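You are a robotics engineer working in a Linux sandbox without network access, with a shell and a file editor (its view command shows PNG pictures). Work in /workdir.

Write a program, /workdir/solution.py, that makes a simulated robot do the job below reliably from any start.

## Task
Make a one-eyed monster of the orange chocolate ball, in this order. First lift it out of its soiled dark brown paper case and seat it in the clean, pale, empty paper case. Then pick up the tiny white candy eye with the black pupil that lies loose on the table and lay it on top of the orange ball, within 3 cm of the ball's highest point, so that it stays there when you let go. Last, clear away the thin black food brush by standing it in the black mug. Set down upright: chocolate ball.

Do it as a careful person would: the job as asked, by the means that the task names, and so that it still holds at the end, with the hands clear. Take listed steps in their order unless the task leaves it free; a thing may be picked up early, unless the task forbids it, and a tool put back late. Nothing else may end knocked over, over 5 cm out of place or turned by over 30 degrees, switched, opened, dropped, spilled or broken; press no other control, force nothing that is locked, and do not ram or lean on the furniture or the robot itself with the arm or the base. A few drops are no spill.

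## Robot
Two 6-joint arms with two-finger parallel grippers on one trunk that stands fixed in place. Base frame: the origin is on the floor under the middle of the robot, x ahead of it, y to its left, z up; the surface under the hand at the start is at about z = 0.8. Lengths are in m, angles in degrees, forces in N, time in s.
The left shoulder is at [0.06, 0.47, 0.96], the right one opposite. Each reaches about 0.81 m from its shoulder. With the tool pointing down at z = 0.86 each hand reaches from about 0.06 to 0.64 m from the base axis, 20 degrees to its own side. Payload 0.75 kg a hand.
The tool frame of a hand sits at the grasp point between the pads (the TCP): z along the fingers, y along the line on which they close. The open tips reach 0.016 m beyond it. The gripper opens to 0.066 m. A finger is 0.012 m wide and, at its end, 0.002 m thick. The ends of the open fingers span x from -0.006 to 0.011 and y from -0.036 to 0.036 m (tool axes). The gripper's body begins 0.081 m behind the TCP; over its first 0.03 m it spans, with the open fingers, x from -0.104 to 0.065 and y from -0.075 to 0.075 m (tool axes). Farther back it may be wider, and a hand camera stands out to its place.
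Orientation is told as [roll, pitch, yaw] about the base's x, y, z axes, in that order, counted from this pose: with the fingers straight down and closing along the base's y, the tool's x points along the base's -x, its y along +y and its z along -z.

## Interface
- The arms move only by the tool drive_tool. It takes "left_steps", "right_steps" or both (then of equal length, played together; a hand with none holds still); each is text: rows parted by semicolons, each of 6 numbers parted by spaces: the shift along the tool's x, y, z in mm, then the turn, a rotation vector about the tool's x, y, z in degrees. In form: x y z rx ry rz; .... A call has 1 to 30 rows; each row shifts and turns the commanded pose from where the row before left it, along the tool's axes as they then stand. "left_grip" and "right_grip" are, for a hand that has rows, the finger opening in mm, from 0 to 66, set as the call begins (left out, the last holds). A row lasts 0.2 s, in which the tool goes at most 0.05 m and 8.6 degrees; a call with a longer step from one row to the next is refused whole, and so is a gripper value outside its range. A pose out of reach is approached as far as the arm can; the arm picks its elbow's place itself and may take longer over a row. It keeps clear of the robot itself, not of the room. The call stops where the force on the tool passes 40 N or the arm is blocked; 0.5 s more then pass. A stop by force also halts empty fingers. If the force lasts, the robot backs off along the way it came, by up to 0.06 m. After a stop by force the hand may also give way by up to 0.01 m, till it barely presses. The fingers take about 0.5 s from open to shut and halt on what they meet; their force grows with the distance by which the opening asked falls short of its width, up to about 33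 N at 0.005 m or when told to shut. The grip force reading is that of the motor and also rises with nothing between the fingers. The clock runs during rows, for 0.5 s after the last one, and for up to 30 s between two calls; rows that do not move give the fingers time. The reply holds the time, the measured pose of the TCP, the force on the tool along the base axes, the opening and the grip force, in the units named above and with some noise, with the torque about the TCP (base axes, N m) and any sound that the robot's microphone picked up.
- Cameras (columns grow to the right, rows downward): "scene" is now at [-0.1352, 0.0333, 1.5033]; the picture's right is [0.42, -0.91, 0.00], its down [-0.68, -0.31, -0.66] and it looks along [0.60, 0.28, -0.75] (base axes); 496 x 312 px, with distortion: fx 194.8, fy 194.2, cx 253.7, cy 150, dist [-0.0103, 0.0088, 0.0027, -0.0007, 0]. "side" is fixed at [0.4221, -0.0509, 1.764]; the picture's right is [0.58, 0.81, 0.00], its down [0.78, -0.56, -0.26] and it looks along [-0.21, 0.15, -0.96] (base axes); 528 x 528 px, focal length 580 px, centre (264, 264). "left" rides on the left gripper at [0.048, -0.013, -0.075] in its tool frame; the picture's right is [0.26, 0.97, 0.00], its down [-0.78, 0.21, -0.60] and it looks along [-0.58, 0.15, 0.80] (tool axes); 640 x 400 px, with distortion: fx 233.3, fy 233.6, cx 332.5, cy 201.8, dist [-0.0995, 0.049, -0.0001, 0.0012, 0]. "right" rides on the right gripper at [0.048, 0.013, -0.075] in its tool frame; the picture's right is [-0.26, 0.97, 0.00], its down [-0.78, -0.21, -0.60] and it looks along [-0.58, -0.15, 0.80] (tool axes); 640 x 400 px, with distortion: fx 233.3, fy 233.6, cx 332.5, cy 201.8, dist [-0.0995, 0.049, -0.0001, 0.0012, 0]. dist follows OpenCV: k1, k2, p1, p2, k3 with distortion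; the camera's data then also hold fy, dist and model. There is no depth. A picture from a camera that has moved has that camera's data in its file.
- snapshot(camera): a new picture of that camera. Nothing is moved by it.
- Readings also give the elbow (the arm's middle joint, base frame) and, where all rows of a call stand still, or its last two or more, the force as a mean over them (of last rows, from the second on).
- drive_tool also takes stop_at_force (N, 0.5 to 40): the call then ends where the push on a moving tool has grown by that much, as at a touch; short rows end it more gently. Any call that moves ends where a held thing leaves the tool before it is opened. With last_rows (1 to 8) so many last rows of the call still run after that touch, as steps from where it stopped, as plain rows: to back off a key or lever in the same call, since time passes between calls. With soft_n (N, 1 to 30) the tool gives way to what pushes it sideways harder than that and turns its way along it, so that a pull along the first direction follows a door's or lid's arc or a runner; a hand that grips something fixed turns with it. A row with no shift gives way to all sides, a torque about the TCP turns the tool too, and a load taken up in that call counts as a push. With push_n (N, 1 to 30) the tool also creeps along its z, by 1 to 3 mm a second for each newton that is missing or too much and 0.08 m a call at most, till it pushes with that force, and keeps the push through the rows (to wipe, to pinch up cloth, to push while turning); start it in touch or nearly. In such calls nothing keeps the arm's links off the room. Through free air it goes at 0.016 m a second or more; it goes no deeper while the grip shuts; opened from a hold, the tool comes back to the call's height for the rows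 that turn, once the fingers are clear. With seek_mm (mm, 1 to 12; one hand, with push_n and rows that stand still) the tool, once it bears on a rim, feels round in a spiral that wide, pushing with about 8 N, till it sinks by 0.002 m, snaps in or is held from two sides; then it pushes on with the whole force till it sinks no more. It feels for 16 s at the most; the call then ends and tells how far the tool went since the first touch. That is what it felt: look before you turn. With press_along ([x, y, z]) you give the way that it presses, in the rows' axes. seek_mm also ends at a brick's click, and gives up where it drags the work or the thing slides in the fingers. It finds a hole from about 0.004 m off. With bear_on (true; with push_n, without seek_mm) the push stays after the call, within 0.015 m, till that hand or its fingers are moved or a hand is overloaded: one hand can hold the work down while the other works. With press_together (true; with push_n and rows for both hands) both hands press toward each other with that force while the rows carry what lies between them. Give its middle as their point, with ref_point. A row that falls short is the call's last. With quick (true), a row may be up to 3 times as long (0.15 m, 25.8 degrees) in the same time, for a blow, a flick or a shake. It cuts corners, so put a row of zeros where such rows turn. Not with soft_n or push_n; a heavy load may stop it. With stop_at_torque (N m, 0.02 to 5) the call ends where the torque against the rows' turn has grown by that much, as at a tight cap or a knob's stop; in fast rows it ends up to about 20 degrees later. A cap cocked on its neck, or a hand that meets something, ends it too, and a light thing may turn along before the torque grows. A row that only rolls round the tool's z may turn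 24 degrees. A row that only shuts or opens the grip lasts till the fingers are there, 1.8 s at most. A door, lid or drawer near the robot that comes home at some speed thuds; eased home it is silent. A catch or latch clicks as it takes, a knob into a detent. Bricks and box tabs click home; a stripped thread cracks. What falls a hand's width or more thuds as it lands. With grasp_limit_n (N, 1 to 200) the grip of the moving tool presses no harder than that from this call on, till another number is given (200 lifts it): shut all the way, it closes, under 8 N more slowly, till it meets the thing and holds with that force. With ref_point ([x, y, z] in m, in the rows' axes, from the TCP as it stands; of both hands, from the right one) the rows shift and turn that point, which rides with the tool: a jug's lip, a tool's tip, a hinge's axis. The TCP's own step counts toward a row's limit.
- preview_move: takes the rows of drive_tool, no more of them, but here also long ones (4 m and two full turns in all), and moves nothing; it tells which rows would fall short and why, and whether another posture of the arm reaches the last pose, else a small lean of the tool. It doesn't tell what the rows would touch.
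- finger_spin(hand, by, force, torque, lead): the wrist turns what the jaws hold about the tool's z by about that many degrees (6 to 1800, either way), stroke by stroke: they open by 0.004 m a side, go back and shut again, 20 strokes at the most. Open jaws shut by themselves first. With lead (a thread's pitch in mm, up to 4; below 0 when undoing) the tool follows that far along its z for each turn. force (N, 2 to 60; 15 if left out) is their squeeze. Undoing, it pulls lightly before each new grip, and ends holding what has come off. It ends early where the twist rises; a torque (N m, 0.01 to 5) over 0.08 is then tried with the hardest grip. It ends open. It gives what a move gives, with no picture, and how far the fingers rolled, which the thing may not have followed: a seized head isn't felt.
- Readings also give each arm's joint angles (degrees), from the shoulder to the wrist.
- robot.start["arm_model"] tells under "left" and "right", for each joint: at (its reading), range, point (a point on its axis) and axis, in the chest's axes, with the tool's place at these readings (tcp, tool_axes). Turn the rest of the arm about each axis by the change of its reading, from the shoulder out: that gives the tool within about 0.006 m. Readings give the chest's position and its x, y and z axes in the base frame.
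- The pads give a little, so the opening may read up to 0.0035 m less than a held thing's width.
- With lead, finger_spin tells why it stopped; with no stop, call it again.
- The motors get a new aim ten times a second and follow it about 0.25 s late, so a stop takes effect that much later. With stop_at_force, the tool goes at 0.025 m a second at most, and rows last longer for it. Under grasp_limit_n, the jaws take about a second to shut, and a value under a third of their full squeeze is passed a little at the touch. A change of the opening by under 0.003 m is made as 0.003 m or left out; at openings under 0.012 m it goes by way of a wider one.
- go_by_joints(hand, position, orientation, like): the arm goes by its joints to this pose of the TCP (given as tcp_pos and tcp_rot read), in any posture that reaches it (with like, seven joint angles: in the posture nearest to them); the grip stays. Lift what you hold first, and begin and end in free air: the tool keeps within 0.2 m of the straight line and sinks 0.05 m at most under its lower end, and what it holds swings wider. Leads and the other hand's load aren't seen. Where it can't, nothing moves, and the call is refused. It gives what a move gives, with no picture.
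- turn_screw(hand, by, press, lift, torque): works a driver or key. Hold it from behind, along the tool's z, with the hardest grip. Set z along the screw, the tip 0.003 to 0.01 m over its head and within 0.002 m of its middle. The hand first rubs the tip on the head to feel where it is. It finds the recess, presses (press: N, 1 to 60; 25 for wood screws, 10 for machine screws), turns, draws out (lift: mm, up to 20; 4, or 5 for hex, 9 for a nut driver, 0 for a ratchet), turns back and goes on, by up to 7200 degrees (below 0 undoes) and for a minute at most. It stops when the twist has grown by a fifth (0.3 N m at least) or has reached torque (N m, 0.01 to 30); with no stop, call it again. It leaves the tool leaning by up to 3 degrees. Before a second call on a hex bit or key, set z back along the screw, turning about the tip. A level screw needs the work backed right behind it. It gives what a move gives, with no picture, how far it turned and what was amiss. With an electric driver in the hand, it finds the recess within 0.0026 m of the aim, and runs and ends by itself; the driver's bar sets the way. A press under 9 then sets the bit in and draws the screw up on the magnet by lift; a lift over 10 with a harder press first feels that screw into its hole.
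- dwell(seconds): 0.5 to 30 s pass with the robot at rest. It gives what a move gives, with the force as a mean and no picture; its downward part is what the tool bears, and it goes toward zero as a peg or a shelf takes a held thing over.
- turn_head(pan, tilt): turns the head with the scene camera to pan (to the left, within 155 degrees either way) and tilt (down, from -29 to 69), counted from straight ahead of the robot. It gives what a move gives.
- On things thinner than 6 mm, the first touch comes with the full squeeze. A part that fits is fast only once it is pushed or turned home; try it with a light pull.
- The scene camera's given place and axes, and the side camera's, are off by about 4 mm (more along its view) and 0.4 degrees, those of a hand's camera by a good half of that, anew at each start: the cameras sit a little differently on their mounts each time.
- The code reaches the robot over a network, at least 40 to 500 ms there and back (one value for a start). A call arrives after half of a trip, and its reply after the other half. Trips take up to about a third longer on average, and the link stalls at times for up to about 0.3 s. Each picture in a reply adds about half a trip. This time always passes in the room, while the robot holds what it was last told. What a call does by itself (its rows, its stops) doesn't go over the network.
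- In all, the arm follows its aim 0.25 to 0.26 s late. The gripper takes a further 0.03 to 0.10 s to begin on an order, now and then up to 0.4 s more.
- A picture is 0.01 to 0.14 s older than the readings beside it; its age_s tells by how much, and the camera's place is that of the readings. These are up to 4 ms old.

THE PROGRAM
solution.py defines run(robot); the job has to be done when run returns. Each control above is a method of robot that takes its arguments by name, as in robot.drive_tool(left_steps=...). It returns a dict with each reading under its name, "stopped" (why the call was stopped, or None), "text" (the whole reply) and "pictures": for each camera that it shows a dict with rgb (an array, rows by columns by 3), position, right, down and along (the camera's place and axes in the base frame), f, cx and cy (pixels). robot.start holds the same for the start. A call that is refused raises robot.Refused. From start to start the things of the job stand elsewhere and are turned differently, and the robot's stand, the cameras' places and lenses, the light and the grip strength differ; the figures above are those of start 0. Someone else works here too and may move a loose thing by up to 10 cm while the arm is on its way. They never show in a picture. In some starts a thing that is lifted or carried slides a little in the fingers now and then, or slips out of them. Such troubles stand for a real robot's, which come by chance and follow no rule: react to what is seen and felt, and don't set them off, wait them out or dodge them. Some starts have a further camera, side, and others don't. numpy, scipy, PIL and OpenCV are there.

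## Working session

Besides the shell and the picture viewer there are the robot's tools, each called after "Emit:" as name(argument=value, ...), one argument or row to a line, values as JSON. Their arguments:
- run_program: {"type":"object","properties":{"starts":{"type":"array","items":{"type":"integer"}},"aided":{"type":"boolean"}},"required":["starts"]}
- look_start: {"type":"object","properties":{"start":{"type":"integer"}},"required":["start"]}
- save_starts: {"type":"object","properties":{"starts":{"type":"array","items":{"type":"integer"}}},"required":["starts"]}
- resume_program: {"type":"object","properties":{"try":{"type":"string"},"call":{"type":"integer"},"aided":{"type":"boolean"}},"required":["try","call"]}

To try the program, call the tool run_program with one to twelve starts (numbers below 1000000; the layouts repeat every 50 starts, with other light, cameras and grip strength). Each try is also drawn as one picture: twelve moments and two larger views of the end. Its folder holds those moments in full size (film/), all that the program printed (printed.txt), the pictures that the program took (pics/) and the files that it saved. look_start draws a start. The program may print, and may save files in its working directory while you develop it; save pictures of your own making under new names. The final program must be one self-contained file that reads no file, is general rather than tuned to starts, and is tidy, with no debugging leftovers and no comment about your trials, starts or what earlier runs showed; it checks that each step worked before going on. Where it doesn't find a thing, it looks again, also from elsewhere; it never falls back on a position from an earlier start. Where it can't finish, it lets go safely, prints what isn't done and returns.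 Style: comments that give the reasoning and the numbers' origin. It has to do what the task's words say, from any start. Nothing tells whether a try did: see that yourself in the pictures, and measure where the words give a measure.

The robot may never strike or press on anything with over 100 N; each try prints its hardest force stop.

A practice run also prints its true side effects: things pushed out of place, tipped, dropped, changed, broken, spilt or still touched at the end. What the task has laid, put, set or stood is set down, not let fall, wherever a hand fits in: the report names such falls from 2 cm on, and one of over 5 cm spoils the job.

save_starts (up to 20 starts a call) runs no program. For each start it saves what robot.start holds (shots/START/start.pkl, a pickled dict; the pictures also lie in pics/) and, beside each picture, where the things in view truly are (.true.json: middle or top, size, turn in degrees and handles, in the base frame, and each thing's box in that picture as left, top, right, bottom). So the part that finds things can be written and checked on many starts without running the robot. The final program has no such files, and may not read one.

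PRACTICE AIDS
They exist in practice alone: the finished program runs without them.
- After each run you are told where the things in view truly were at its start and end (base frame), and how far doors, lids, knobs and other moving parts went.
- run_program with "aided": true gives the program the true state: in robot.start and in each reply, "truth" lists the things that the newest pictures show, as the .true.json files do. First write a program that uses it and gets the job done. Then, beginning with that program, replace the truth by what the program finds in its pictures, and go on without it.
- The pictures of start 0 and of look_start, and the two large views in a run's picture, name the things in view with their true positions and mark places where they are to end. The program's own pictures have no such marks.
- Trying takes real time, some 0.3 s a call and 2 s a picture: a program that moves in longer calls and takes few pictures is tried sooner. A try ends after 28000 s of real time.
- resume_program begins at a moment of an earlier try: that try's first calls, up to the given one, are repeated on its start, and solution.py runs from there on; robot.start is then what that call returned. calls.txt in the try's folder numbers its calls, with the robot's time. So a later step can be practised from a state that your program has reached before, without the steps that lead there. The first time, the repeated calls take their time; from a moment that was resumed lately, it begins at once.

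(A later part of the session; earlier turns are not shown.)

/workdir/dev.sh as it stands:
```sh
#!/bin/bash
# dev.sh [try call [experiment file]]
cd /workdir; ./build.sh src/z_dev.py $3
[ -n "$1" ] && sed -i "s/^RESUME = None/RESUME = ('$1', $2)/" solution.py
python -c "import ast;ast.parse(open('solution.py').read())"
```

Emit:
run_program(
  starts=[250,251,252,253,254,255,256,257,258,259,260,261],
)

```text
start 250: the program ran to its end; ended at 301 s after 141 calls; force stops 0; side effects: none; picture: runs/067_start250/film.png
truly, at the start (base frame, m): chocolate bomb middle [0.43, -0.09, 0.833], turned -90.0 degrees; paper case middle [0.421, 0.115, 0.814], turned 43.0 degrees; candy eye middle [0.28, 0.016, 0.802], turned 102.0 degrees; food brush middle [0.287, 0.038, 0.803], turned -180.0 degrees; mug middle [0.373, 0.266, 0.847], turned 5.0 degrees; soiled paper case middle [0.43, -0.09, 0.814], turned -90.0 degrees; left eye of the bomb middle [0.655, 0.06, 0.866], turned -79.0 degrees
truly, at the end (base frame, m): chocolate bomb middle [0.418, 0.115, 0.833], turned -38.0 degrees; paper case middle [0.421, 0.115, 0.814], turned 43.0 degrees; candy eye middle [0.42, 0.116, 0.867], turned 140.0 degrees; food brush middle [0.362, 0.283, 0.875], turned -111.0 degrees; mug middle [0.373, 0.266, 0.847], turned 6.0 degrees; round piping nozzle middle [0.522, -0.394, 0.814], turned -4.0 degrees; round-tip piping bag middle [0.519, -0.488, 0.82]; soiled paper case middle [0.43, -0.09, 0.814], turned -90.0 degrees; grass piping nozzle middle [0.601, -0.394, 0.814], turned -177.0 degrees; candle remote middle [0.58, 0.57, 0.807], turned -90.0 degrees; grass-tip piping bag middle [0.602, -0.488, 0.821]; right table drawer middle [0.471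, -0.27, 0.683], slid to 0.0 (shut 0.0, open 0.36); left table drawer middle [0.471, 0.37, 0.683], slid to 0.0 (shut 0.0, open 0.36); sponge middle [0.545, 0.72, 0.816]
truly, parts that move: right table drawer slides from 0 (shut) to 360 (open) mm: 0 at the start, 0 to 0 on the way, 0 at the end; left table drawer slides from 0 (shut) to 360 (open) mm: 0 at the start, 0 to 0 on the way, 0 at the end; remote off button slides from 0 (shut) to 2 (open) mm: -0 at the start, -0 to -0 on the way, -0 at the end; remote on button slides from 0 (shut) to 2 (open) mm: -0 at the start, -0 to -0 on the way, -0 at the end; string lights switch slides from -12 (shut) to 0 (open) mm: -0 at the start, -0 to -0 on the way, -0 at the end
All done.

start 251: the program ran to its end; ended at 232 s after 128 calls; force stops 0; side effects: none; picture: runs/067_start251/film.png
truly, at the start (base frame, m): chocolate bomb middle [0.48, -0.09, 0.833], turned -90.0 degrees; paper case middle [0.458, 0.07, 0.814], turned -174.0 degrees; candy eye middle [0.445, -0.008, 0.802], turned -169.0 degrees; food brush middle [0.322, 0.027, 0.803], turned -125.0 degrees; mug middle [0.464, 0.215, 0.847], turned 43.0 degrees; soiled paper case middle [0.48, -0.09, 0.814], turned -90.0 degrees
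truly, at the end (base frame, m): chocolate bomb middle [0.455, 0.068, 0.833], turned -78.0 degrees; paper case middle [0.458, 0.07, 0.814], turned -174.0 degrees; candy eye middle [0.452, 0.068, 0.867], turned 157.0 degrees; food brush middle [0.463, 0.187, 0.874], turned 129.0 degrees; mug middle [0.464, 0.215, 0.847], turned 43.0 degrees; round piping nozzle middle [0.572, -0.394, 0.814], turned -4.0 degrees; round-tip piping bag middle [0.569, -0.488, 0.82]; soiled paper case middle [0.48, -0.09, 0.814], turned -90.0 degrees; candle remote middle [0.63, 0.57, 0.807], turned -90.0 degrees; grass piping nozzle middle [0.651, -0.394, 0.814], turned -177.0 degrees; right table drawer middle [0.521, -0.27, 0.683], slid to 0.0 (shut 0.0, open 0.36); left table drawer middle [0.521, 0.37, 0.683], slid to 0.0 (shut 0.0, open 0.36)
truly, parts that move: right table drawer slides from 0 (shut) to 360 (open) mm: 0 at the start, 0 to 0 on the way, 0 at the end; left table drawer slides from 0 (shut) to 360 (open) mm: 0 at the start, 0 to 0 on the way, 0 at the end; remote off button slides from 0 (shut) to 2 (open) mm: -0 at the start, -0 to -0 on the way, -0 at the end; remote on button slides from 0 (shut) to 2 (open) mm: -0 at the start, -0 to -0 on the way, -0 at the end; string lights switch slides from -12 (shut) to 0 (open) mm: -0 at the start, -0 to -0 on the way, -0 at the end
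All done.

start 252: the program ran to its end; ended at 267 s after 137 calls; force stops 0; side effects: none; picture: runs/067_start252/film.png
truly, at the start (base frame, m): chocolate bomb middle [0.48, -0.09, 0.833], turned -90.0 degrees; paper case middle [0.472, 0.062, 0.814], turned 48.0 degrees; candy eye middle [0.359, -0.075, 0.802], turned 108.0 degrees; food brush middle [0.388, 0.076, 0.803], turned -91.0 degrees; mug middle [0.443, 0.227, 0.847], turned -153.0 degrees; soiled paper case middle [0.48, -0.09, 0.814], turned -90.0 degrees
truly, at the end (base frame, m): chocolate bomb middle [0.474, 0.065, 0.833], turned -69.0 degrees; paper case middle [0.472, 0.062, 0.814], turned 48.0 degrees; candy eye middle [0.475, 0.063, 0.867], turned 133.0 degrees; food brush middle [0.472, 0.251, 0.875], turned -133.0 degrees; mug middle [0.443, 0.227, 0.847], turned -153.0 degrees; round piping nozzle middle [0.572, -0.394, 0.814], turned -4.0 degrees; round-tip piping bag middle [0.569, -0.488, 0.82]; soiled paper case middle [0.48, -0.09, 0.814], turned -90.0 degrees; candle remote middle [0.63, 0.57, 0.807], turned -90.0 degrees; grass piping nozzle middle [0.651, -0.394, 0.814], turned -177.0 degrees; left table drawer middle [0.521, 0.37, 0.683], slid to 0.0 (shut 0.0, open 0.36); right table drawer middle [0.521, -0.27, 0.683], slid to 0.0 (shut 0.0, open 0.36)
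truly, parts that move: right table drawer slides from 0 (shut) to 360 (open) mm: 0 at the start, 0 to 0 on the way, 0 at the end; left table drawer slides from 0 (shut) to 360 (open) mm: 0 at the start, 0 to 0 on the way, 0 at the end; remote off button slides from 0 (shut) to 2 (open) mm: -0 at the start, -0 to -0 on the way, -0 at the end; remote on button slides from 0 (shut) to 2 (open) mm: -0 at the start, -0 to -0 on the way, -0 at the end; string lights switch slides from -12 (shut) to 0 (open) mm: -0 at the start, -0 to -0 on the way, -0 at the end
All done.

start 253: the program ran to its end; ended at 235 s after 130 calls; force stops 0; side effects: none; picture: runs/067_start253/film.png
truly, at the start (base frame, m): chocolate bomb middle [0.43, -0.09, 0.833], turned -90.0 degrees; paper case middle [0.397, 0.07, 0.814], turned 30.0 degrees; candy eye middle [0.249, -0.105, 0.802], turned -56.0 degrees; food brush middle [0.318, 0.017, 0.803], turned -85.0 degrees; mug middle [0.38, 0.238, 0.847], turned -156.0 degrees; soiled paper case middle [0.43, -0.09, 0.814], turned -90.0 degrees
truly, at the end (base frame, m): chocolate bomb middle [0.398, 0.069, 0.833], turned -77.0 degrees; paper case middle [0.397, 0.07, 0.814], turned 30.0 degrees; candy eye middle [0.401, 0.067, 0.867], turned -34.0 degrees; food brush middle [0.401, 0.264, 0.874], turned -109.0 degrees; mug middle [0.38, 0.237, 0.847], turned -156.0 degrees; round piping nozzle middle [0.522, -0.394, 0.814], turned -4.0 degrees; round-tip piping bag middle [0.519, -0.488, 0.82]; soiled paper case middle [0.43, -0.09, 0.814], turned -90.0 degrees; grass piping nozzle middle [0.601, -0.394, 0.814], turned -177.0 degrees; candle remote middle [0.58, 0.57, 0.807], turned -90.0 degrees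; grass-tip piping bag middle [0.602, -0.488, 0.821]; left table drawer middle [0.471, 0.37, 0.683], slid to 0.0 (shut 0.0, open 0.36); right table drawer middle [0.471, -0.27, 0.683], slid to 0.0 (shut 0.0, open 0.36); sponge middle [0.545, 0.72, 0.816]
truly, parts that move: right table drawer slides from 0 (shut) to 360 (open) mm: 0 at the start, 0 to 0 on the way, 0 at the end; left table drawer slides from 0 (shut) to 360 (open) mm: 0 at the start, 0 to 0 on the way, 0 at the end; remote off button slides from 0 (shut) to 2 (open) mm: -0 at the start, -0 to -0 on the way, -0 at the end; remote on button slides from 0 (shut) to 2 (open) mm: -0 at the start, -0 to -0 on the way, -0 at the end; string lights switch slides from -12 (shut) to 0 (open) mm: -0 at the start, -0 to -0 on the way, -0 at the end
All done.

start 254: the program ran to its end; ended at 310 s after 160 calls; force stops 0; side effects: none; picture: runs/067_start254/film.png
truly, at the start (base frame, m): chocolate bomb middle [0.48, -0.09, 0.833], turned -90.0 degrees; paper case middle [0.449, 0.045, 0.814], turned -71.0 degrees; candy eye middle [0.323, -0.011, 0.802], turned -53.0 degrees; food brush middle [0.33, 0.2, 0.803], turned -142.0 degrees; mug middle [0.468, 0.299, 0.847], turned 113.0 degrees; soiled paper case middle [0.48, -0.09, 0.814], turned -90.0 degrees
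truly, at the end (base frame, m): chocolate bomb middle [0.452, 0.046, 0.833], turned -79.0 degrees; paper case middle [0.449, 0.045, 0.814], turned -71.0 degrees; candy eye middle [0.45, 0.048, 0.867], turned -44.0 degrees; food brush middle [0.484, 0.301, 0.875], turned -120.0 degrees; mug middle [0.468, 0.299, 0.847], turned 113.0 degrees; round piping nozzle middle [0.572, -0.394, 0.814], turned -4.0 degrees; round-tip piping bag middle [0.569, -0.488, 0.82]; soiled paper case middle [0.48, -0.09, 0.814], turned -90.0 degrees; grass piping nozzle middle [0.651, -0.394, 0.814], turned -177.0 degrees; candle remote middle [0.63, 0.57, 0.807], turned -90.0 degrees; left table drawer middle [0.521, 0.37, 0.683], slid to 0.0 (shut 0.0, open 0.36); grass-tip piping bag middle [0.652, -0.488, 0.821]; right table drawer middle [0.521, -0.27, 0.683], slid to 0.0 (shut 0.0, open 0.36)
truly, parts that move: right table drawer slides from 0 (shut) to 360 (open) mm: 0 at the start, 0 to 0 on the way, 0 at the end; left table drawer slides from 0 (shut) to 360 (open) mm: 0 at the start, 0 to 0 on the way, 0 at the end; remote off button slides from 0 (shut) to 2 (open) mm: -0 at the start, -0 to -0 on the way, -0 at the end; remote on button slides from 0 (shut) to 2 (open) mm: -0 at the start, -0 to -0 on the way, -0 at the end; string lights switch slides from -12 (shut) to 0 (open) mm: -0 at the start, -0 to -0 on the way, -0 at the end
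Trouble: the left arm was stopped: stopped in row 13 (left hand): the held thing left the tool; the commanded pose is now the measured one
All done.

start 255: the program ran to its end; ended at 269 s after 140 calls; force stops 1, the hardest at 40 N; side effects: none; picture: runs/067_start255/film.png
truly, at the start (base frame, m): chocolate bomb middle [0.43, -0.09, 0.833], turned -90.0 degrees; paper case middle [0.424, 0.089, 0.814], turned -113.0 degrees; candy eye middle [0.278, -0.086, 0.802], turned -160.0 degrees; food brush middle [0.281, 0.181, 0.803], turned -78.0 degrees; mug middle [0.421, 0.244, 0.847], turned 59.0 degrees; soiled paper case middle [0.43, -0.09, 0.814], turned -90.0 degrees; skeleton hand ornament middle [0.648, 0.218, 0.821], turned -90.0 degrees; chocolate bomb with eyes middle [0.661, 0.053, 0.833], turned -90.0 degrees; paper case of the bomb with eyes middle [0.662, 0.05, 0.815], turned -70.0 degrees
truly, at the end (base frame, m): chocolate bomb middle [0.422, 0.085, 0.833], turned -59.0 degrees; paper case middle [0.423, 0.088, 0.814], turned -114.0 degrees; candy eye middle [0.423, 0.085, 0.867], turned -139.0 degrees; food brush middle [0.416, 0.249, 0.875], turned -108.0 degrees; mug middle [0.421, 0.244, 0.847], turned 59.0 degrees; round piping nozzle middle [0.522, -0.394, 0.814], turned -4.0 degrees; round-tip piping bag middle [0.519, -0.488, 0.82]; soiled paper case middle [0.43, -0.09, 0.814], turned -91.0 degrees; grass piping nozzle middle [0.601, -0.394, 0.814], turned -177.0 degrees; candle remote middle [0.58, 0.57, 0.807], turned -90.0 degrees; grass-tip piping bag middle [0.602, -0.488, 0.821]; right table drawer middle [0.471, -0.27, 0.683], slid to 0.0 (shut 0.0, open 0.36); left table drawer middle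 [0.471, 0.37, 0.683], slid to 0.0 (shut 0.0, open 0.36); sponge middle [0.545, 0.72, 0.816]
truly, parts that move: right table drawer slides from 0 (shut) to 360 (open) mm: 0 at the start, 0 to 0 on the way, 0 at the end; left table drawer slides from 0 (shut) to 360 (open) mm: 0 at the start, 0 to 0 on the way, 0 at the end; remote off button slides from 0 (shut) to 2 (open) mm: -0 at the start, -0 to -0 on the way, -0 at the end; remote on button slides from 0 (shut) to 2 (open) mm: -0 at the start, -0 to -0 on the way, -0 at the end; string lights switch slides from -12 (shut) to 0 (open) mm: -0 at the start, -0 to -0 on the way, -0 at the end
Trouble: the left arm was stopped: stopped in row 1 (left hand): the force on the tool passed its limit at 40 N (the readings are from after the stop); the commanded pose is now the measured one
All done.

start 256: the program ran to its end; ended at 241 s after 134 calls; force stops 0; side effects: none; picture: runs/067_start256/film.png
truly, at the start (base frame, m): chocolate bomb middle [0.48, -0.04, 0.833], turned -90.0 degrees; paper case middle [0.448, 0.076, 0.814], turned -179.0 degrees; candy eye middle [0.316, 0.109, 0.802], turned 76.0 degrees; food brush middle [0.354, 0.205, 0.803], turned -91.0 degrees; mug middle [0.478, 0.257, 0.847], turned -74.0 degrees; soiled paper case middle [0.48, -0.04, 0.814], turned -90.0 degrees; skeleton hand ornament middle [0.698, 0.268, 0.821], turned -90.0 degrees
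truly, at the end (base frame, m): chocolate bomb middle [0.446, 0.071, 0.833], turned -81.0 degrees; paper case middle [0.448, 0.074, 0.814], turned -179.0 degrees; candy eye middle [0.445, 0.071, 0.867], turned 85.0 degrees; food brush middle [0.48, 0.264, 0.869], turned -46.0 degrees; mug middle [0.478, 0.257, 0.847], turned -74.0 degrees; round piping nozzle middle [0.572, -0.344, 0.814], turned -4.0 degrees; round-tip piping bag middle [0.569, -0.438, 0.82]; grass piping nozzle middle [0.651, -0.344, 0.814], turned -177.0 degrees; soiled paper case middle [0.48, -0.04, 0.814], turned -90.0 degrees; grass-tip piping bag middle [0.652, -0.438, 0.821]; left table drawer middle [0.521, 0.42, 0.683], slid to 0.0 (shut 0.0, open 0.36)
truly, parts that move: left table drawer slides from 0 (shut) to 360 (open) mm: 0 at the start, 0 to 0 on the way, 0 at the end; right table drawer slides from 0 (shut) to 360 (open) mm: 0 at the start, 0 to 0 on the way, 0 at the end; remote off button slides from 0 (shut) to 2 (open) mm: -0 at the start, -0 to -0 on the way, -0 at the end; remote on button slides from 0 (shut) to 2 (open) mm: -0 at the start, -0 to -0 on the way, -0 at the end
All done.

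start 257: the program ran to its end; ended at 245 s after 133 calls; force stops 0; side effects: none; picture: runs/067_start257/film.png
truly, at the start (base frame, m): chocolate bomb middle [0.43, -0.09, 0.833], turned -90.0 degrees; paper case middle [0.395, 0.032, 0.814], turned -3.0 degrees; candy eye middle [0.281, 0.002, 0.802], turned 89.0 degrees; food brush middle [0.269, 0.118, 0.803], turned 60.0 degrees; mug middle [0.424, 0.298, 0.847], turned -175.0 degrees; soiled paper case middle [0.43, -0.09, 0.814], turned -90.0 degrees; skeleton hand ornament middle [0.648, 0.218, 0.821], turned -90.0 degrees; left eye of the bomb middle [0.656, 0.06, 0.866], turned -79.0 degrees; right eye of the bomb middle [0.663, 0.044, 0.866], turned -116.0 degrees; left table drawer middle [0.471, 0.37, 0.683], slid to 0.0 (shut 0.0, open 0.36); chocolate bomb with eyes middle [0.662, 0.053, 0.833], turned -90.0 degrees
truly, at the end (base frame, m): chocolate bomb middle [0.392, 0.031, 0.833], turned -79.0 degrees; paper case middle [0.395, 0.032, 0.814], turned -3.0 degrees; candy eye middle [0.396, 0.029, 0.867], turned 100.0 degrees; food brush middle [0.445, 0.322, 0.875], turned -101.0 degrees; mug middle [0.424, 0.298, 0.847], turned -175.0 degrees; round piping nozzle middle [0.522, -0.394, 0.814], turned -4.0 degrees; round-tip piping bag middle [0.519, -0.488, 0.82]; soiled paper case middle [0.43, -0.09, 0.814], turned -90.0 degrees; grass piping nozzle middle [0.601, -0.394, 0.814], turned -177.0 degrees; candle remote middle [0.58, 0.57, 0.807], turned -90.0 degrees; grass-tip piping bag middle [0.602, -0.488, 0.821]; right table drawer middle [0.471, -0.27, 0.683], slid to 0.0 (shut 0.0, open 0.36); left table drawer middle [0.471, 0.37, 0.683], slid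 to 0.0 (shut 0.0, open 0.36); sponge middle [0.545, 0.72, 0.816]
truly, parts that move: left table drawer slides from 0 (shut) to 360 (open) mm: 0 at the start, 0 to 0 on the way, 0 at the end; right table drawer slides from 0 (shut) to 360 (open) mm: 0 at the start, 0 to 0 on the way, 0 at the end; remote off button slides from 0 (shut) to 2 (open) mm: -0 at the start, -0 to -0 on the way, -0 at the end; remote on button slides from 0 (shut) to 2 (open) mm: -0 at the start, -0 to -0 on the way, -0 at the end; string lights switch slides from -12 (shut) to 0 (open) mm: -0 at the start, -0 to -0 on the way, -0 at the end
Trouble: the brush has moved
All done.

start 258: the program ran to its end; ended at 226 s after 125 calls; force stops 0; side effects: none; picture: runs/067_start258/film.png
truly, at the start (base frame, m): chocolate bomb middle [0.43, -0.14, 0.833], turned -90.0 degrees; paper case middle [0.397, -0.017, 0.814], turned -96.0 degrees; candy eye middle [0.299, -0.144, 0.802], turned 12.0 degrees; food brush middle [0.287, -0.022, 0.803], turned -106.0 degrees; mug middle [0.402, 0.171, 0.847], turned -98.0 degrees; soiled paper case middle [0.43, -0.14, 0.814], turned -90.0 degrees; round piping nozzle middle [0.522, -0.444, 0.814], turned -4.0 degrees; short flameless candle middle [0.698, -0.238, 0.875], turned -50.0 degrees
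truly, at the end (base frame, m): chocolate bomb middle [0.396, -0.017, 0.833], turned -78.0 degrees; paper case middle [0.397, -0.017, 0.814], turned -96.0 degrees; candy eye middle [0.393, -0.02, 0.867], turned 14.0 degrees; food brush middle [0.414, 0.208, 0.875], turned -115.0 degrees; mug middle [0.402, 0.171, 0.847], turned -98.0 degrees; round piping nozzle middle [0.522, -0.444, 0.814], turned -4.0 degrees; soiled paper case middle [0.43, -0.14, 0.814], turned -90.0 degrees; remote off button middle [0.566, 0.52, 0.815], slid to -0.0 (shut 0.0, open 0.002); round-tip piping bag middle [0.519, -0.538, 0.82]; candle remote middle [0.58, 0.52, 0.807], turned -90.0 degrees; remote on button middle [0.601, 0.52, 0.815], slid to -0.0 (shut 0.0, open 0.002); grass piping nozzle middle [0.601, -0.444, 0.814], turned -177.0 degrees; sponge middle [0.545, 0.67, 0.816]; right table drawer middle [0.471, -0.32, 0.683], slid to 0.0 (shut 0.0, open 0.36); grass-tip piping bag middle [0.602, -0.538, 0.821]; left table drawer middle [0.471, 0.32, 0.683], slid to 0.0 (shut 0.0, open 0.36)
truly, parts that move: right table drawer slides from 0 (shut) to 360 (open) mm: 0 at the start, 0 to 0 on the way, 0 at the end; remote off button slides from 0 (shut) to 2 (open) mm: -0 at the start, -0 to -0 on the way, -0 at the end; remote on button slides from 0 (shut) to 2 (open) mm: -0 at the start, -0 to -0 on the way, -0 at the end; left table drawer slides from 0 (shut) to 360 (open) mm: 0 at the start, 0 to 0 on the way, 0 at the end; dial turns from 0 (shut) to 355 (open) degrees: 0 at the start, 0 to 0 on the way, 0 at the end; string lights switch slides from -12 (shut) to 0 (open) mm: -0 at the start, -0 to -0 on the way, -0 at the end
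All done.

start 259: the program ran to its end; ended at 249 s after 128 calls; force stops 0; side effects: none; picture: runs/067_start259/film.png
truly, at the start (base frame, m): chocolate bomb middle [0.43, -0.09, 0.833], turned -90.0 degrees; paper case middle [0.407, 0.074, 0.814], turned -72.0 degrees; candy eye middle [0.244, -0.076, 0.802], turned -97.0 degrees; food brush middle [0.293, 0.12, 0.803], turned -127.0 degrees; mug middle [0.331, 0.291, 0.847], turned 86.0 degrees; soiled paper case middle [0.43, -0.09, 0.814], turned -90.0 degrees
truly, at the end (base frame, m): chocolate bomb middle [0.406, 0.072, 0.833], turned -79.0 degrees; paper case middle [0.407, 0.074, 0.814], turned -72.0 degrees; candy eye middle [0.401, 0.077, 0.866], turned -85.0 degrees; food brush middle [0.33, 0.285, 0.869], turned 83.0 degrees; mug middle [0.331, 0.291, 0.847], turned 86.0 degrees; round piping nozzle middle [0.522, -0.394, 0.814], turned -4.0 degrees; round-tip piping bag middle [0.519, -0.488, 0.82]; soiled paper case middle [0.43, -0.09, 0.814], turned -90.0 degrees; grass piping nozzle middle [0.601, -0.394, 0.814], turned -177.0 degrees; candle remote middle [0.58, 0.57, 0.807], turned -90.0 degrees; grass-tip piping bag middle [0.602, -0.488, 0.821]; right table drawer middle [0.471, -0.27, 0.683], slid to 0.0 (shut 0.0, open 0.36); left table drawer middle [0.471, 0.37, 0.683], slid to 0.0 (shut 0.0, open 0.36); sponge middle [0.545, 0.72, 0.816]
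truly, parts that move: right table drawer slides from 0 (shut) to 360 (open) mm: 0 at the start, 0 to 0 on the way, 0 at the end; left table drawer slides from 0 (shut) to 360 (open) mm: 0 at the start, 0 to 0 on the way, 0 at the end; remote off button slides from 0 (shut) to 2 (open) mm: -0 at the start, -0 to -0 on the way, -0 at the end; remote on button slides from 0 (shut) to 2 (open) mm: -0 at the start, -0 to -0 on the way, -0 at the end; string lights switch slides from -12 (shut) to 0 (open) mm: -0 at the start, -0 to -0 on the way, -0 at the end
All done.

start 260: the program ran to its end; ended at 233 s after 132 calls; force stops 0; side effects: none; picture: runs/067_start260/film.png
truly, at the start (base frame, m): chocolate bomb middle [0.43, -0.09, 0.833], turned -90.0 degrees; paper case middle [0.427, 0.068, 0.814], turned -154.0 degrees; candy eye middle [0.273, 0.009, 0.802], turned 160.0 degrees; food brush middle [0.269, 0.141, 0.803], turned 131.0 degrees; mug middle [0.356, 0.293, 0.847], turned -178.0 degrees; soiled paper case middle [0.43, -0.09, 0.814], turned -90.0 degrees; left eye of the bomb middle [0.655, 0.06, 0.866], turned -79.0 degrees; skeleton hand ornament middle [0.648, 0.218, 0.821], turned -90.0 degrees; right eye of the bomb middle [0.663, 0.043, 0.866], turned -116.0 degrees
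truly, at the end (base frame, m): chocolate bomb middle [0.431, 0.068, 0.833], turned -79.0 degrees; paper case middle [0.427, 0.068, 0.814], turned -154.0 degrees; candy eye middle [0.427, 0.072, 0.867], turned 177.0 degrees; food brush middle [0.387, 0.28, 0.874], turned 122.0 degrees; mug middle [0.356, 0.293, 0.847], turned -178.0 degrees; round piping nozzle middle [0.522, -0.394, 0.814], turned -4.0 degrees; round-tip piping bag middle [0.519, -0.488, 0.82]; soiled paper case middle [0.43, -0.09, 0.814], turned -90.0 degrees; grass piping nozzle middle [0.601, -0.394, 0.814], turned -177.0 degrees; candle remote middle [0.58, 0.57, 0.807], turned -90.0 degrees; grass-tip piping bag middle [0.602, -0.488, 0.821]; right table drawer middle [0.471, -0.27, 0.683], slid to 0.0 (shut 0.0, open 0.36); left table drawer middle [0.471, 0.37, 0.683], slid to 0.0 (shut 0.0, open 0.36); sponge middle [0.545, 0.72, 0.816]
truly, parts that move: right table drawer slides from 0 (shut) to 360 (open) mm: 0 at the start, 0 to 0 on the way, 0 at the end; left table drawer slides from 0 (shut) to 360 (open) mm: 0 at the start, 0 to 0 on the way, 0 at the end; remote off button slides from 0 (shut) to 2 (open) mm: -0 at the start, -0 to -0 on the way, -0 at the end; remote on button slides from 0 (shut) to 2 (open) mm: -0 at the start, -0 to -0 on the way, -0 at the end; string lights switch slides from -12 (shut) to 0 (open) mm: -0 at the start, -0 to -0 on the way, -0 at the end
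All done.

start 261: the program ran to its end; ended at 464 s after 246 calls; force stops 1, the hardest at 40 N; side effects: none; picture: runs/067_start261/film.png
truly, at the start (base frame, m): chocolate bomb middle [0.48, -0.04, 0.833], turned -90.0 degrees; paper case middle [0.439, 0.071, 0.814], turned -55.0 degrees; candy eye middle [0.355, 0.084, 0.802], turned 61.0 degrees; food brush middle [0.349, 0.226, 0.803], turned 48.0 degrees; mug middle [0.484, 0.306, 0.847], turned 76.0 degrees; round-tip piping bag middle [0.569, -0.438, 0.82]; teaspoon middle [0.63, -0.62, 0.807], turned 0.0 degrees; skeleton hand ornament middle [0.698, 0.267, 0.821], turned -90.0 degrees; left table drawer middle [0.521, 0.42, 0.683], slid to 0.0 (shut 0.0, open 0.36); left eye of the bomb middle [0.705, 0.11, 0.866], turned -79.0 degrees; grass-tip piping bag middle [0.652, -0.438, 0.821]; round piping nozzle middle [0.572, -0.344, 0.814], turned -4.0 degrees; right eye of the bomb middle [0.713, 0.093, 0.866], turned -116.0 degrees
truly, at the end (base frame, m): chocolate bomb middle [0.44, 0.071, 0.833], turned -85.0 degrees; paper case middle [0.439, 0.071, 0.814], turned -55.0 degrees; candy eye middle [0.44, 0.068, 0.867], turned -75.0 degrees; food brush middle [0.493, 0.272, 0.875], turned 131.0 degrees; mug middle [0.484, 0.306, 0.847], turned 76.0 degrees; round piping nozzle middle [0.572, -0.344, 0.814], turned -4.0 degrees; round-tip piping bag middle [0.569, -0.438, 0.82]; grass piping nozzle middle [0.651, -0.344, 0.814], turned -177.0 degrees; grass-tip piping bag middle [0.652, -0.438, 0.821]; remote off button middle [0.616, 0.62, 0.815], slid to -0.0 (shut 0.0, open 0.002); soiled paper case middle [0.48, -0.04, 0.814], turned -90.0 degrees; left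 table drawer middle [0.521, 0.42, 0.683], slid to 0.0 (shut 0.0, open 0.36)
truly, parts that move: left table drawer slides from 0 (shut) to 360 (open) mm: 0 at the start, 0 to 0 on the way, 0 at the end; remote off button slides from 0 (shut) to 2 (open) mm: -0 at the start, -0 to -0 on the way, -0 at the end; right table drawer slides from 0 (shut) to 360 (open) mm: 0 at the start, 0 to 0 on the way, 0 at the end; remote on button slides from 0 (shut) to 2 (open) mm: -0 at the start, -0 to -0 on the way, -0 at the end
Trouble: the left arm was stopped: stopped in row 12 (left hand): the held thing left the tool; the commanded pose is now the measured one
Trouble: the eye may have stood on its edge
Trouble: the left arm was stopped: stopped in row 1 (left hand): the force on the tool passed its limit at 40 N (the readings are from after the stop); the commanded pose is now the measured one
Trouble: the brush isn't where it was
All done.
```

```bash
cd /workdir && ls runs/067_start255 && grep -n -i "stop\|limit" runs/067_start255/calls.txt | cut -c1-300 | head; sed -n 1,3p runs/067_start255/calls.txt | cut -c1-300; grep -n "def take_eye" -A48 solution.py | sed -n 14,48p
```

```text
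calls.txt
film
film.png
pics
printed.txt
solution.py
1 1.6 s go_by_joints
2 3.4 s go_by_joints
3 5.7 s drive_tool
1964-
1965-        arm.slide(flat_grasp(eye, pick) + 0.012 * UP, pick, within=0.0015)
1966-        eye = look_again(TABLE)
1967-        for _ in range(6):
1968-            tip = flat_grasp(eye, pick)
1969-            arm.slide(tip + 0.008 * UP, pick, within=0.0015)
1970-            if not arm.lower(tip, pick):
1971-                raise Trouble("the fingers don't meet the table")
1972-            # The touch tells the table's height as this arm reads it, and so the eye's distance.
1973-            eye = look_again(eye[2] + arm.pose()[0][2] - tip[2])
1974-            miss = (flat_grasp(eye, pick) - arm.pose()[0]) @ pick
1975-            # The more the pads lean, the less they cover; across, the jaws centre the eye by themselves.
1976-            if abs(miss[0]) < 0.0025 * np.cos(lean_of(pick)) ** 2 and abs(miss[1]) < 0.0045:
1977-                break
1978-            arm.rise(0.008)
1979-        else:
1980-            raise Trouble("the fingers don't come down on either side of the eye")
1981-        held = (eye - arm.pose()[0]) @ arm.pose()[1] * [1, 0, 1]
1982-        # The pads give 1.4 mm. A narrower hold is up on the eye's dome, and would soon slip off it.
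1983-        self.pick_up(arm, "eye", EYE_SQUEEZE, (0.0086 - 0.002 * room.whim, 0.012), held[None])
1984-        return held
1985-
1986-    def place_eye(self):
1987-        room = self.room
1988-        if "eye" in room.lost:
1989-            self.search_eye()
1990-        eye = at_height(room.at["eye"], TABLE)
1991-        self.make_room(eye)
1992-        if eye[0] > room.at["ball"][0]:
1993-            # Far back a hand has to lean. Beyond 20 degrees it grips the eye badly, beyond 30 not at all.
1994-            lean = next((round(np.degrees(lean)) for lean in LEANS for arm in self.arms
1995-                         if best(room.grasps(arm, eye, lean, flat_grasp, AJAR))[0] > -5), 90)
1996-            if lean > 20 and self.rake_eye(eye):
1997-                return
1998-            if lean > 30:
```

```bash
cd /workdir && cat src/z_dev.py; grep -c . runs/067_start255/calls.txt; grep -n "grip" runs/067_start255/calls.txt | cut -c1-260 | head -30
```

```text
RESUME = None
EXP = None
JOBS = []
_init = Worker.__init__
def _init2(self, robot):
    _init(self, robot); JOBS.append(self)
Worker.__init__ = _init2
class Done(BaseException): pass
_run = run
def run(robot):
    import pickle, traceback, sys
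    log, old, start = [], [], robot.start
    if RESUME:
        start, old = pickle.load(open('/workdir/runs/%s/log.pkl' % RESUME[0], 'rb'))
        old = old[:RESUME[1]]
    class W:
        Refused = robot.Refused
        def __getattr__(s, name):
            def call(**kw):
                if len(log) < len(old):
                    assert old[len(log)][0] == name, (len(log), name, old[len(log)][0])
                    log.append(old[len(log)]); return log[-1][2]
                if EXP and len(log) == len(old) and JOBS:
                    EXP(JOBS.pop()); raise Done
                try:
                    r = getattr(robot, name)(**kw)
                except robot.Refused as e:
                    log.append((name, kw, e.args)); raise
                log.append((name, kw, r)); return r
            return call
    W.start = start
    np.set_printoptions(precision=2, suppress=True, linewidth=200)
    class Out:
        fresh = True
        def write(s, t):
            if s.fresh and t.strip(): out.write('%3d ' % len(log))
            out.write(t); s.fresh = t.endswith('\n')
        def flush(s): pass
    out = open('out.txt', 'w'); so = sys.stdout; sys.stdout = Out()
    try:
        _run(W())
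    except Done:
        pass
    finally:
        sys.stdout = so; out.close()
        pickle.dump((start, log), open('log.pkl', 'wb'))
        print(''.join(l for l in open('out.txt') if l[4:5] != '#')[-700:])
140
```

```bash
cd /workdir && ./dev.sh && echo ok
```

```text
ok
```

Emit:
run_program(
  starts=[255,261],
  aided=true,
)

```text
start 255: the program ran to its end; ended at 242 s after 128 calls; force stops 0; side effects: none; picture: runs/068_start255/film.png
truly, at the start (base frame, m): chocolate bomb middle [0.43, -0.09, 0.833], turned -90.0 degrees; paper case middle [0.424, 0.089, 0.814], turned -113.0 degrees; candy eye middle [0.278, -0.086, 0.802], turned -160.0 degrees; food brush middle [0.281, 0.181, 0.803], turned -78.0 degrees; mug middle [0.421, 0.244, 0.847], turned 59.0 degrees; soiled paper case middle [0.43, -0.09, 0.814], turned -90.0 degrees; skeleton hand ornament middle [0.648, 0.218, 0.821], turned -90.0 degrees; chocolate bomb with eyes middle [0.661, 0.053, 0.833], turned -90.0 degrees; paper case of the bomb with eyes middle [0.662, 0.05, 0.815], turned -70.0 degrees
truly, at the end (base frame, m): chocolate bomb middle [0.425, 0.087, 0.833], turned -68.0 degrees; paper case middle [0.425, 0.089, 0.814], turned -113.0 degrees; candy eye middle [0.425, 0.086, 0.867], turned -137.0 degrees; food brush middle [0.418, 0.248, 0.874], turned -109.0 degrees; mug middle [0.421, 0.244, 0.847], turned 59.0 degrees; round piping nozzle middle [0.522, -0.394, 0.814], turned -4.0 degrees; round-tip piping bag middle [0.519, -0.488, 0.82]; soiled paper case middle [0.43, -0.09, 0.814], turned -90.0 degrees; grass piping nozzle middle [0.601, -0.394, 0.814], turned -177.0 degrees; candle remote middle [0.58, 0.57, 0.807], turned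 -90.0 degrees; grass-tip piping bag middle [0.602, -0.488, 0.821]; left table drawer middle [0.471, 0.37, 0.683], slid to 0.0 (shut 0.0, open 0.36); right table drawer middle [0.471, -0.27, 0.683], slid to 0.0 (shut 0.0, open 0.36); sponge middle [0.545, 0.72, 0.816]
truly, parts that move: right table drawer slides from 0 (shut) to 360 (open) mm: 0 at the start, 0 to 0 on the way, 0 at the end; left table drawer slides from 0 (shut) to 360 (open) mm: 0 at the start, 0 to 0 on the way, 0 at the end; remote off button slides from 0 (shut) to 2 (open) mm: -0 at the start, -0 to -0 on the way, -0 at the end; remote on button slides from 0 (shut) to 2 (open) mm: -0 at the start, -0 to -0 on the way, -0 at the end; string lights switch slides from -12 (shut) to 0 (open) mm: -0 at the start, -0 to -0 on the way, -0 at the end
127 All done.

start 261: the program ran to its end; ended at 251 s after 150 calls; force stops 0; side effects: none; picture: runs/068_start261/film.png
truly, at the start (base frame, m): chocolate bomb middle [0.48, -0.04, 0.833], turned -90.0 degrees; paper case middle [0.439, 0.071, 0.814], turned -55.0 degrees; candy eye middle [0.355, 0.084, 0.802], turned 61.0 degrees; food brush middle [0.349, 0.226, 0.803], turned 48.0 degrees; mug middle [0.484, 0.306, 0.847], turned 76.0 degrees; round-tip piping bag middle [0.569, -0.438, 0.82]; teaspoon middle [0.63, -0.62, 0.807], turned 0.0 degrees; skeleton hand ornament middle [0.698, 0.267, 0.821], turned -90.0 degrees; left table drawer middle [0.521, 0.42, 0.683], slid to 0.0 (shut 0.0, open 0.36); left eye of the bomb middle [0.705, 0.11, 0.866], turned -79.0 degrees; grass-tip piping bag middle [0.652, -0.438, 0.821]; round piping nozzle middle [0.572, -0.344, 0.814], turned -4.0 degrees; right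 eye of the bomb middle [0.713, 0.093, 0.866], turned -116.0 degrees
truly, at the end (base frame, m): chocolate bomb middle [0.439, 0.073, 0.833], turned -86.0 degrees; paper case middle [0.439, 0.071, 0.814], turned -55.0 degrees; candy eye middle [0.442, 0.069, 0.867], turned 64.0 degrees; food brush middle [0.484, 0.308, 0.874], turned -100.0 degrees; mug middle [0.484, 0.306, 0.847], turned 76.0 degrees; round piping nozzle middle [0.572, -0.344, 0.814], turned -4.0 degrees; round-tip piping bag middle [0.569, -0.438, 0.82]; grass piping nozzle middle [0.651, -0.344, 0.814], turned -177.0 degrees; grass-tip piping bag middle [0.652, -0.438, 0.821]; remote off button middle [0.616, 0.62, 0.815], slid to -0.0 (shut 0.0, open 0.002); soiled paper case middle [0.48, -0.04, 0.814], turned -90.0 degrees; left table drawer middle [0.521, 0.42, 0.683], slid to 0.0 (shut 0.0, open 0.36)
truly, parts that move: left table drawer slides from 0 (shut) to 360 (open) mm: 0 at the start, 0 to 0 on the way, 0 at the end; remote off button slides from 0 (shut) to 2 (open) mm: -0 at the start, -0 to -0 on the way, -0 at the end; right table drawer slides from 0 (shut) to 360 (open) mm: 0 at the start, 0 to 0 on the way, 0 at the end; remote on button slides from 0 (shut) to 2 (open) mm: -0 at the start, -0 to -0 on the way, -0 at the end
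149 All done.
```

```bash
cd /workdir && grep -l "passed its limit" runs/*/out.txt | tr '\n' ' '; echo; grep -l "passed its limit" runs/*/printed.txt | tr '\n' ' '; echo; sed -n 60,112p runs/067_start255/calls.txt | tr '\n' ';'
```

```text
runs/008_start8/out.txt runs/020_start9/out.txt runs/024_start2/out.txt runs/043_start133/out.txt runs/052_start1/out.txt runs/053_start13/out.txt runs/056_start154/out.txt runs/063_start208/out.txt 
runs/008_start8/printed.txt runs/020_start9/printed.txt runs/043_start133/printed.txt runs/052_start1/printed.txt runs/053_start13/printed.txt runs/056_start154/printed.txt runs/063_start208/printed.txt runs/067_start255/printed.txt runs/067_start261/printed.txt 
60 136.5 s snapshot;61 136.8 s snapshot;62 139.3 s drive_tool;63 139.5 s snapshot;64 142.5 s drive_tool;65 142.7 s snapshot;66 143.1 s snapshot;67 146.3 s drive_tool;68 146.5 s snapshot;69 148.1 s drive_tool;70 149.6 s drive_tool;71 151.2 s drive_tool;72 152.5 s drive_tool;73 153.8 s drive_tool;74 154.9 s drive_tool;75 155.0 s snapshot;76 157.8 s drive_tool;77 158.9 s drive_tool;78 163.2 s drive_tool;79 163.4 s snapshot;80 165.1 s drive_tool;81 166.4 s drive_tool;82 167.7 s drive_tool;83 168.9 s drive_tool;84 170.6 s drive_tool;85 173.5 s drive_tool;86 175.4 s drive_tool;87 175.6 s snapshot;88 178.7 s drive_tool;89 178.9 s snapshot;90 183.1 s drive_tool;91 183.2 s snapshot;92 183.6 s snapshot;93 187.2 s drive_tool;94 187.4 s snapshot;95 189.4 s drive_tool;96 190.7 s drive_tool;97 191.9 s drive_tool;98 193.2 s drive_tool;99 194.5 s drive_tool;100 195.8 s drive_tool;101 196.9 s drive_tool;102 198.3 s drive_tool;103 199.2 s go_by_joints;104 202.1 s drive_tool;105 207.0 s drive_tool;106 207.9 s go_by_joints;107 211.0 s drive_tool;108 211.2 s snapshot;109 215.5 s drive_tool;110 217.2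 s drive_tool;111 217.3 s snapshot;112 217.7 s snapshot;
```

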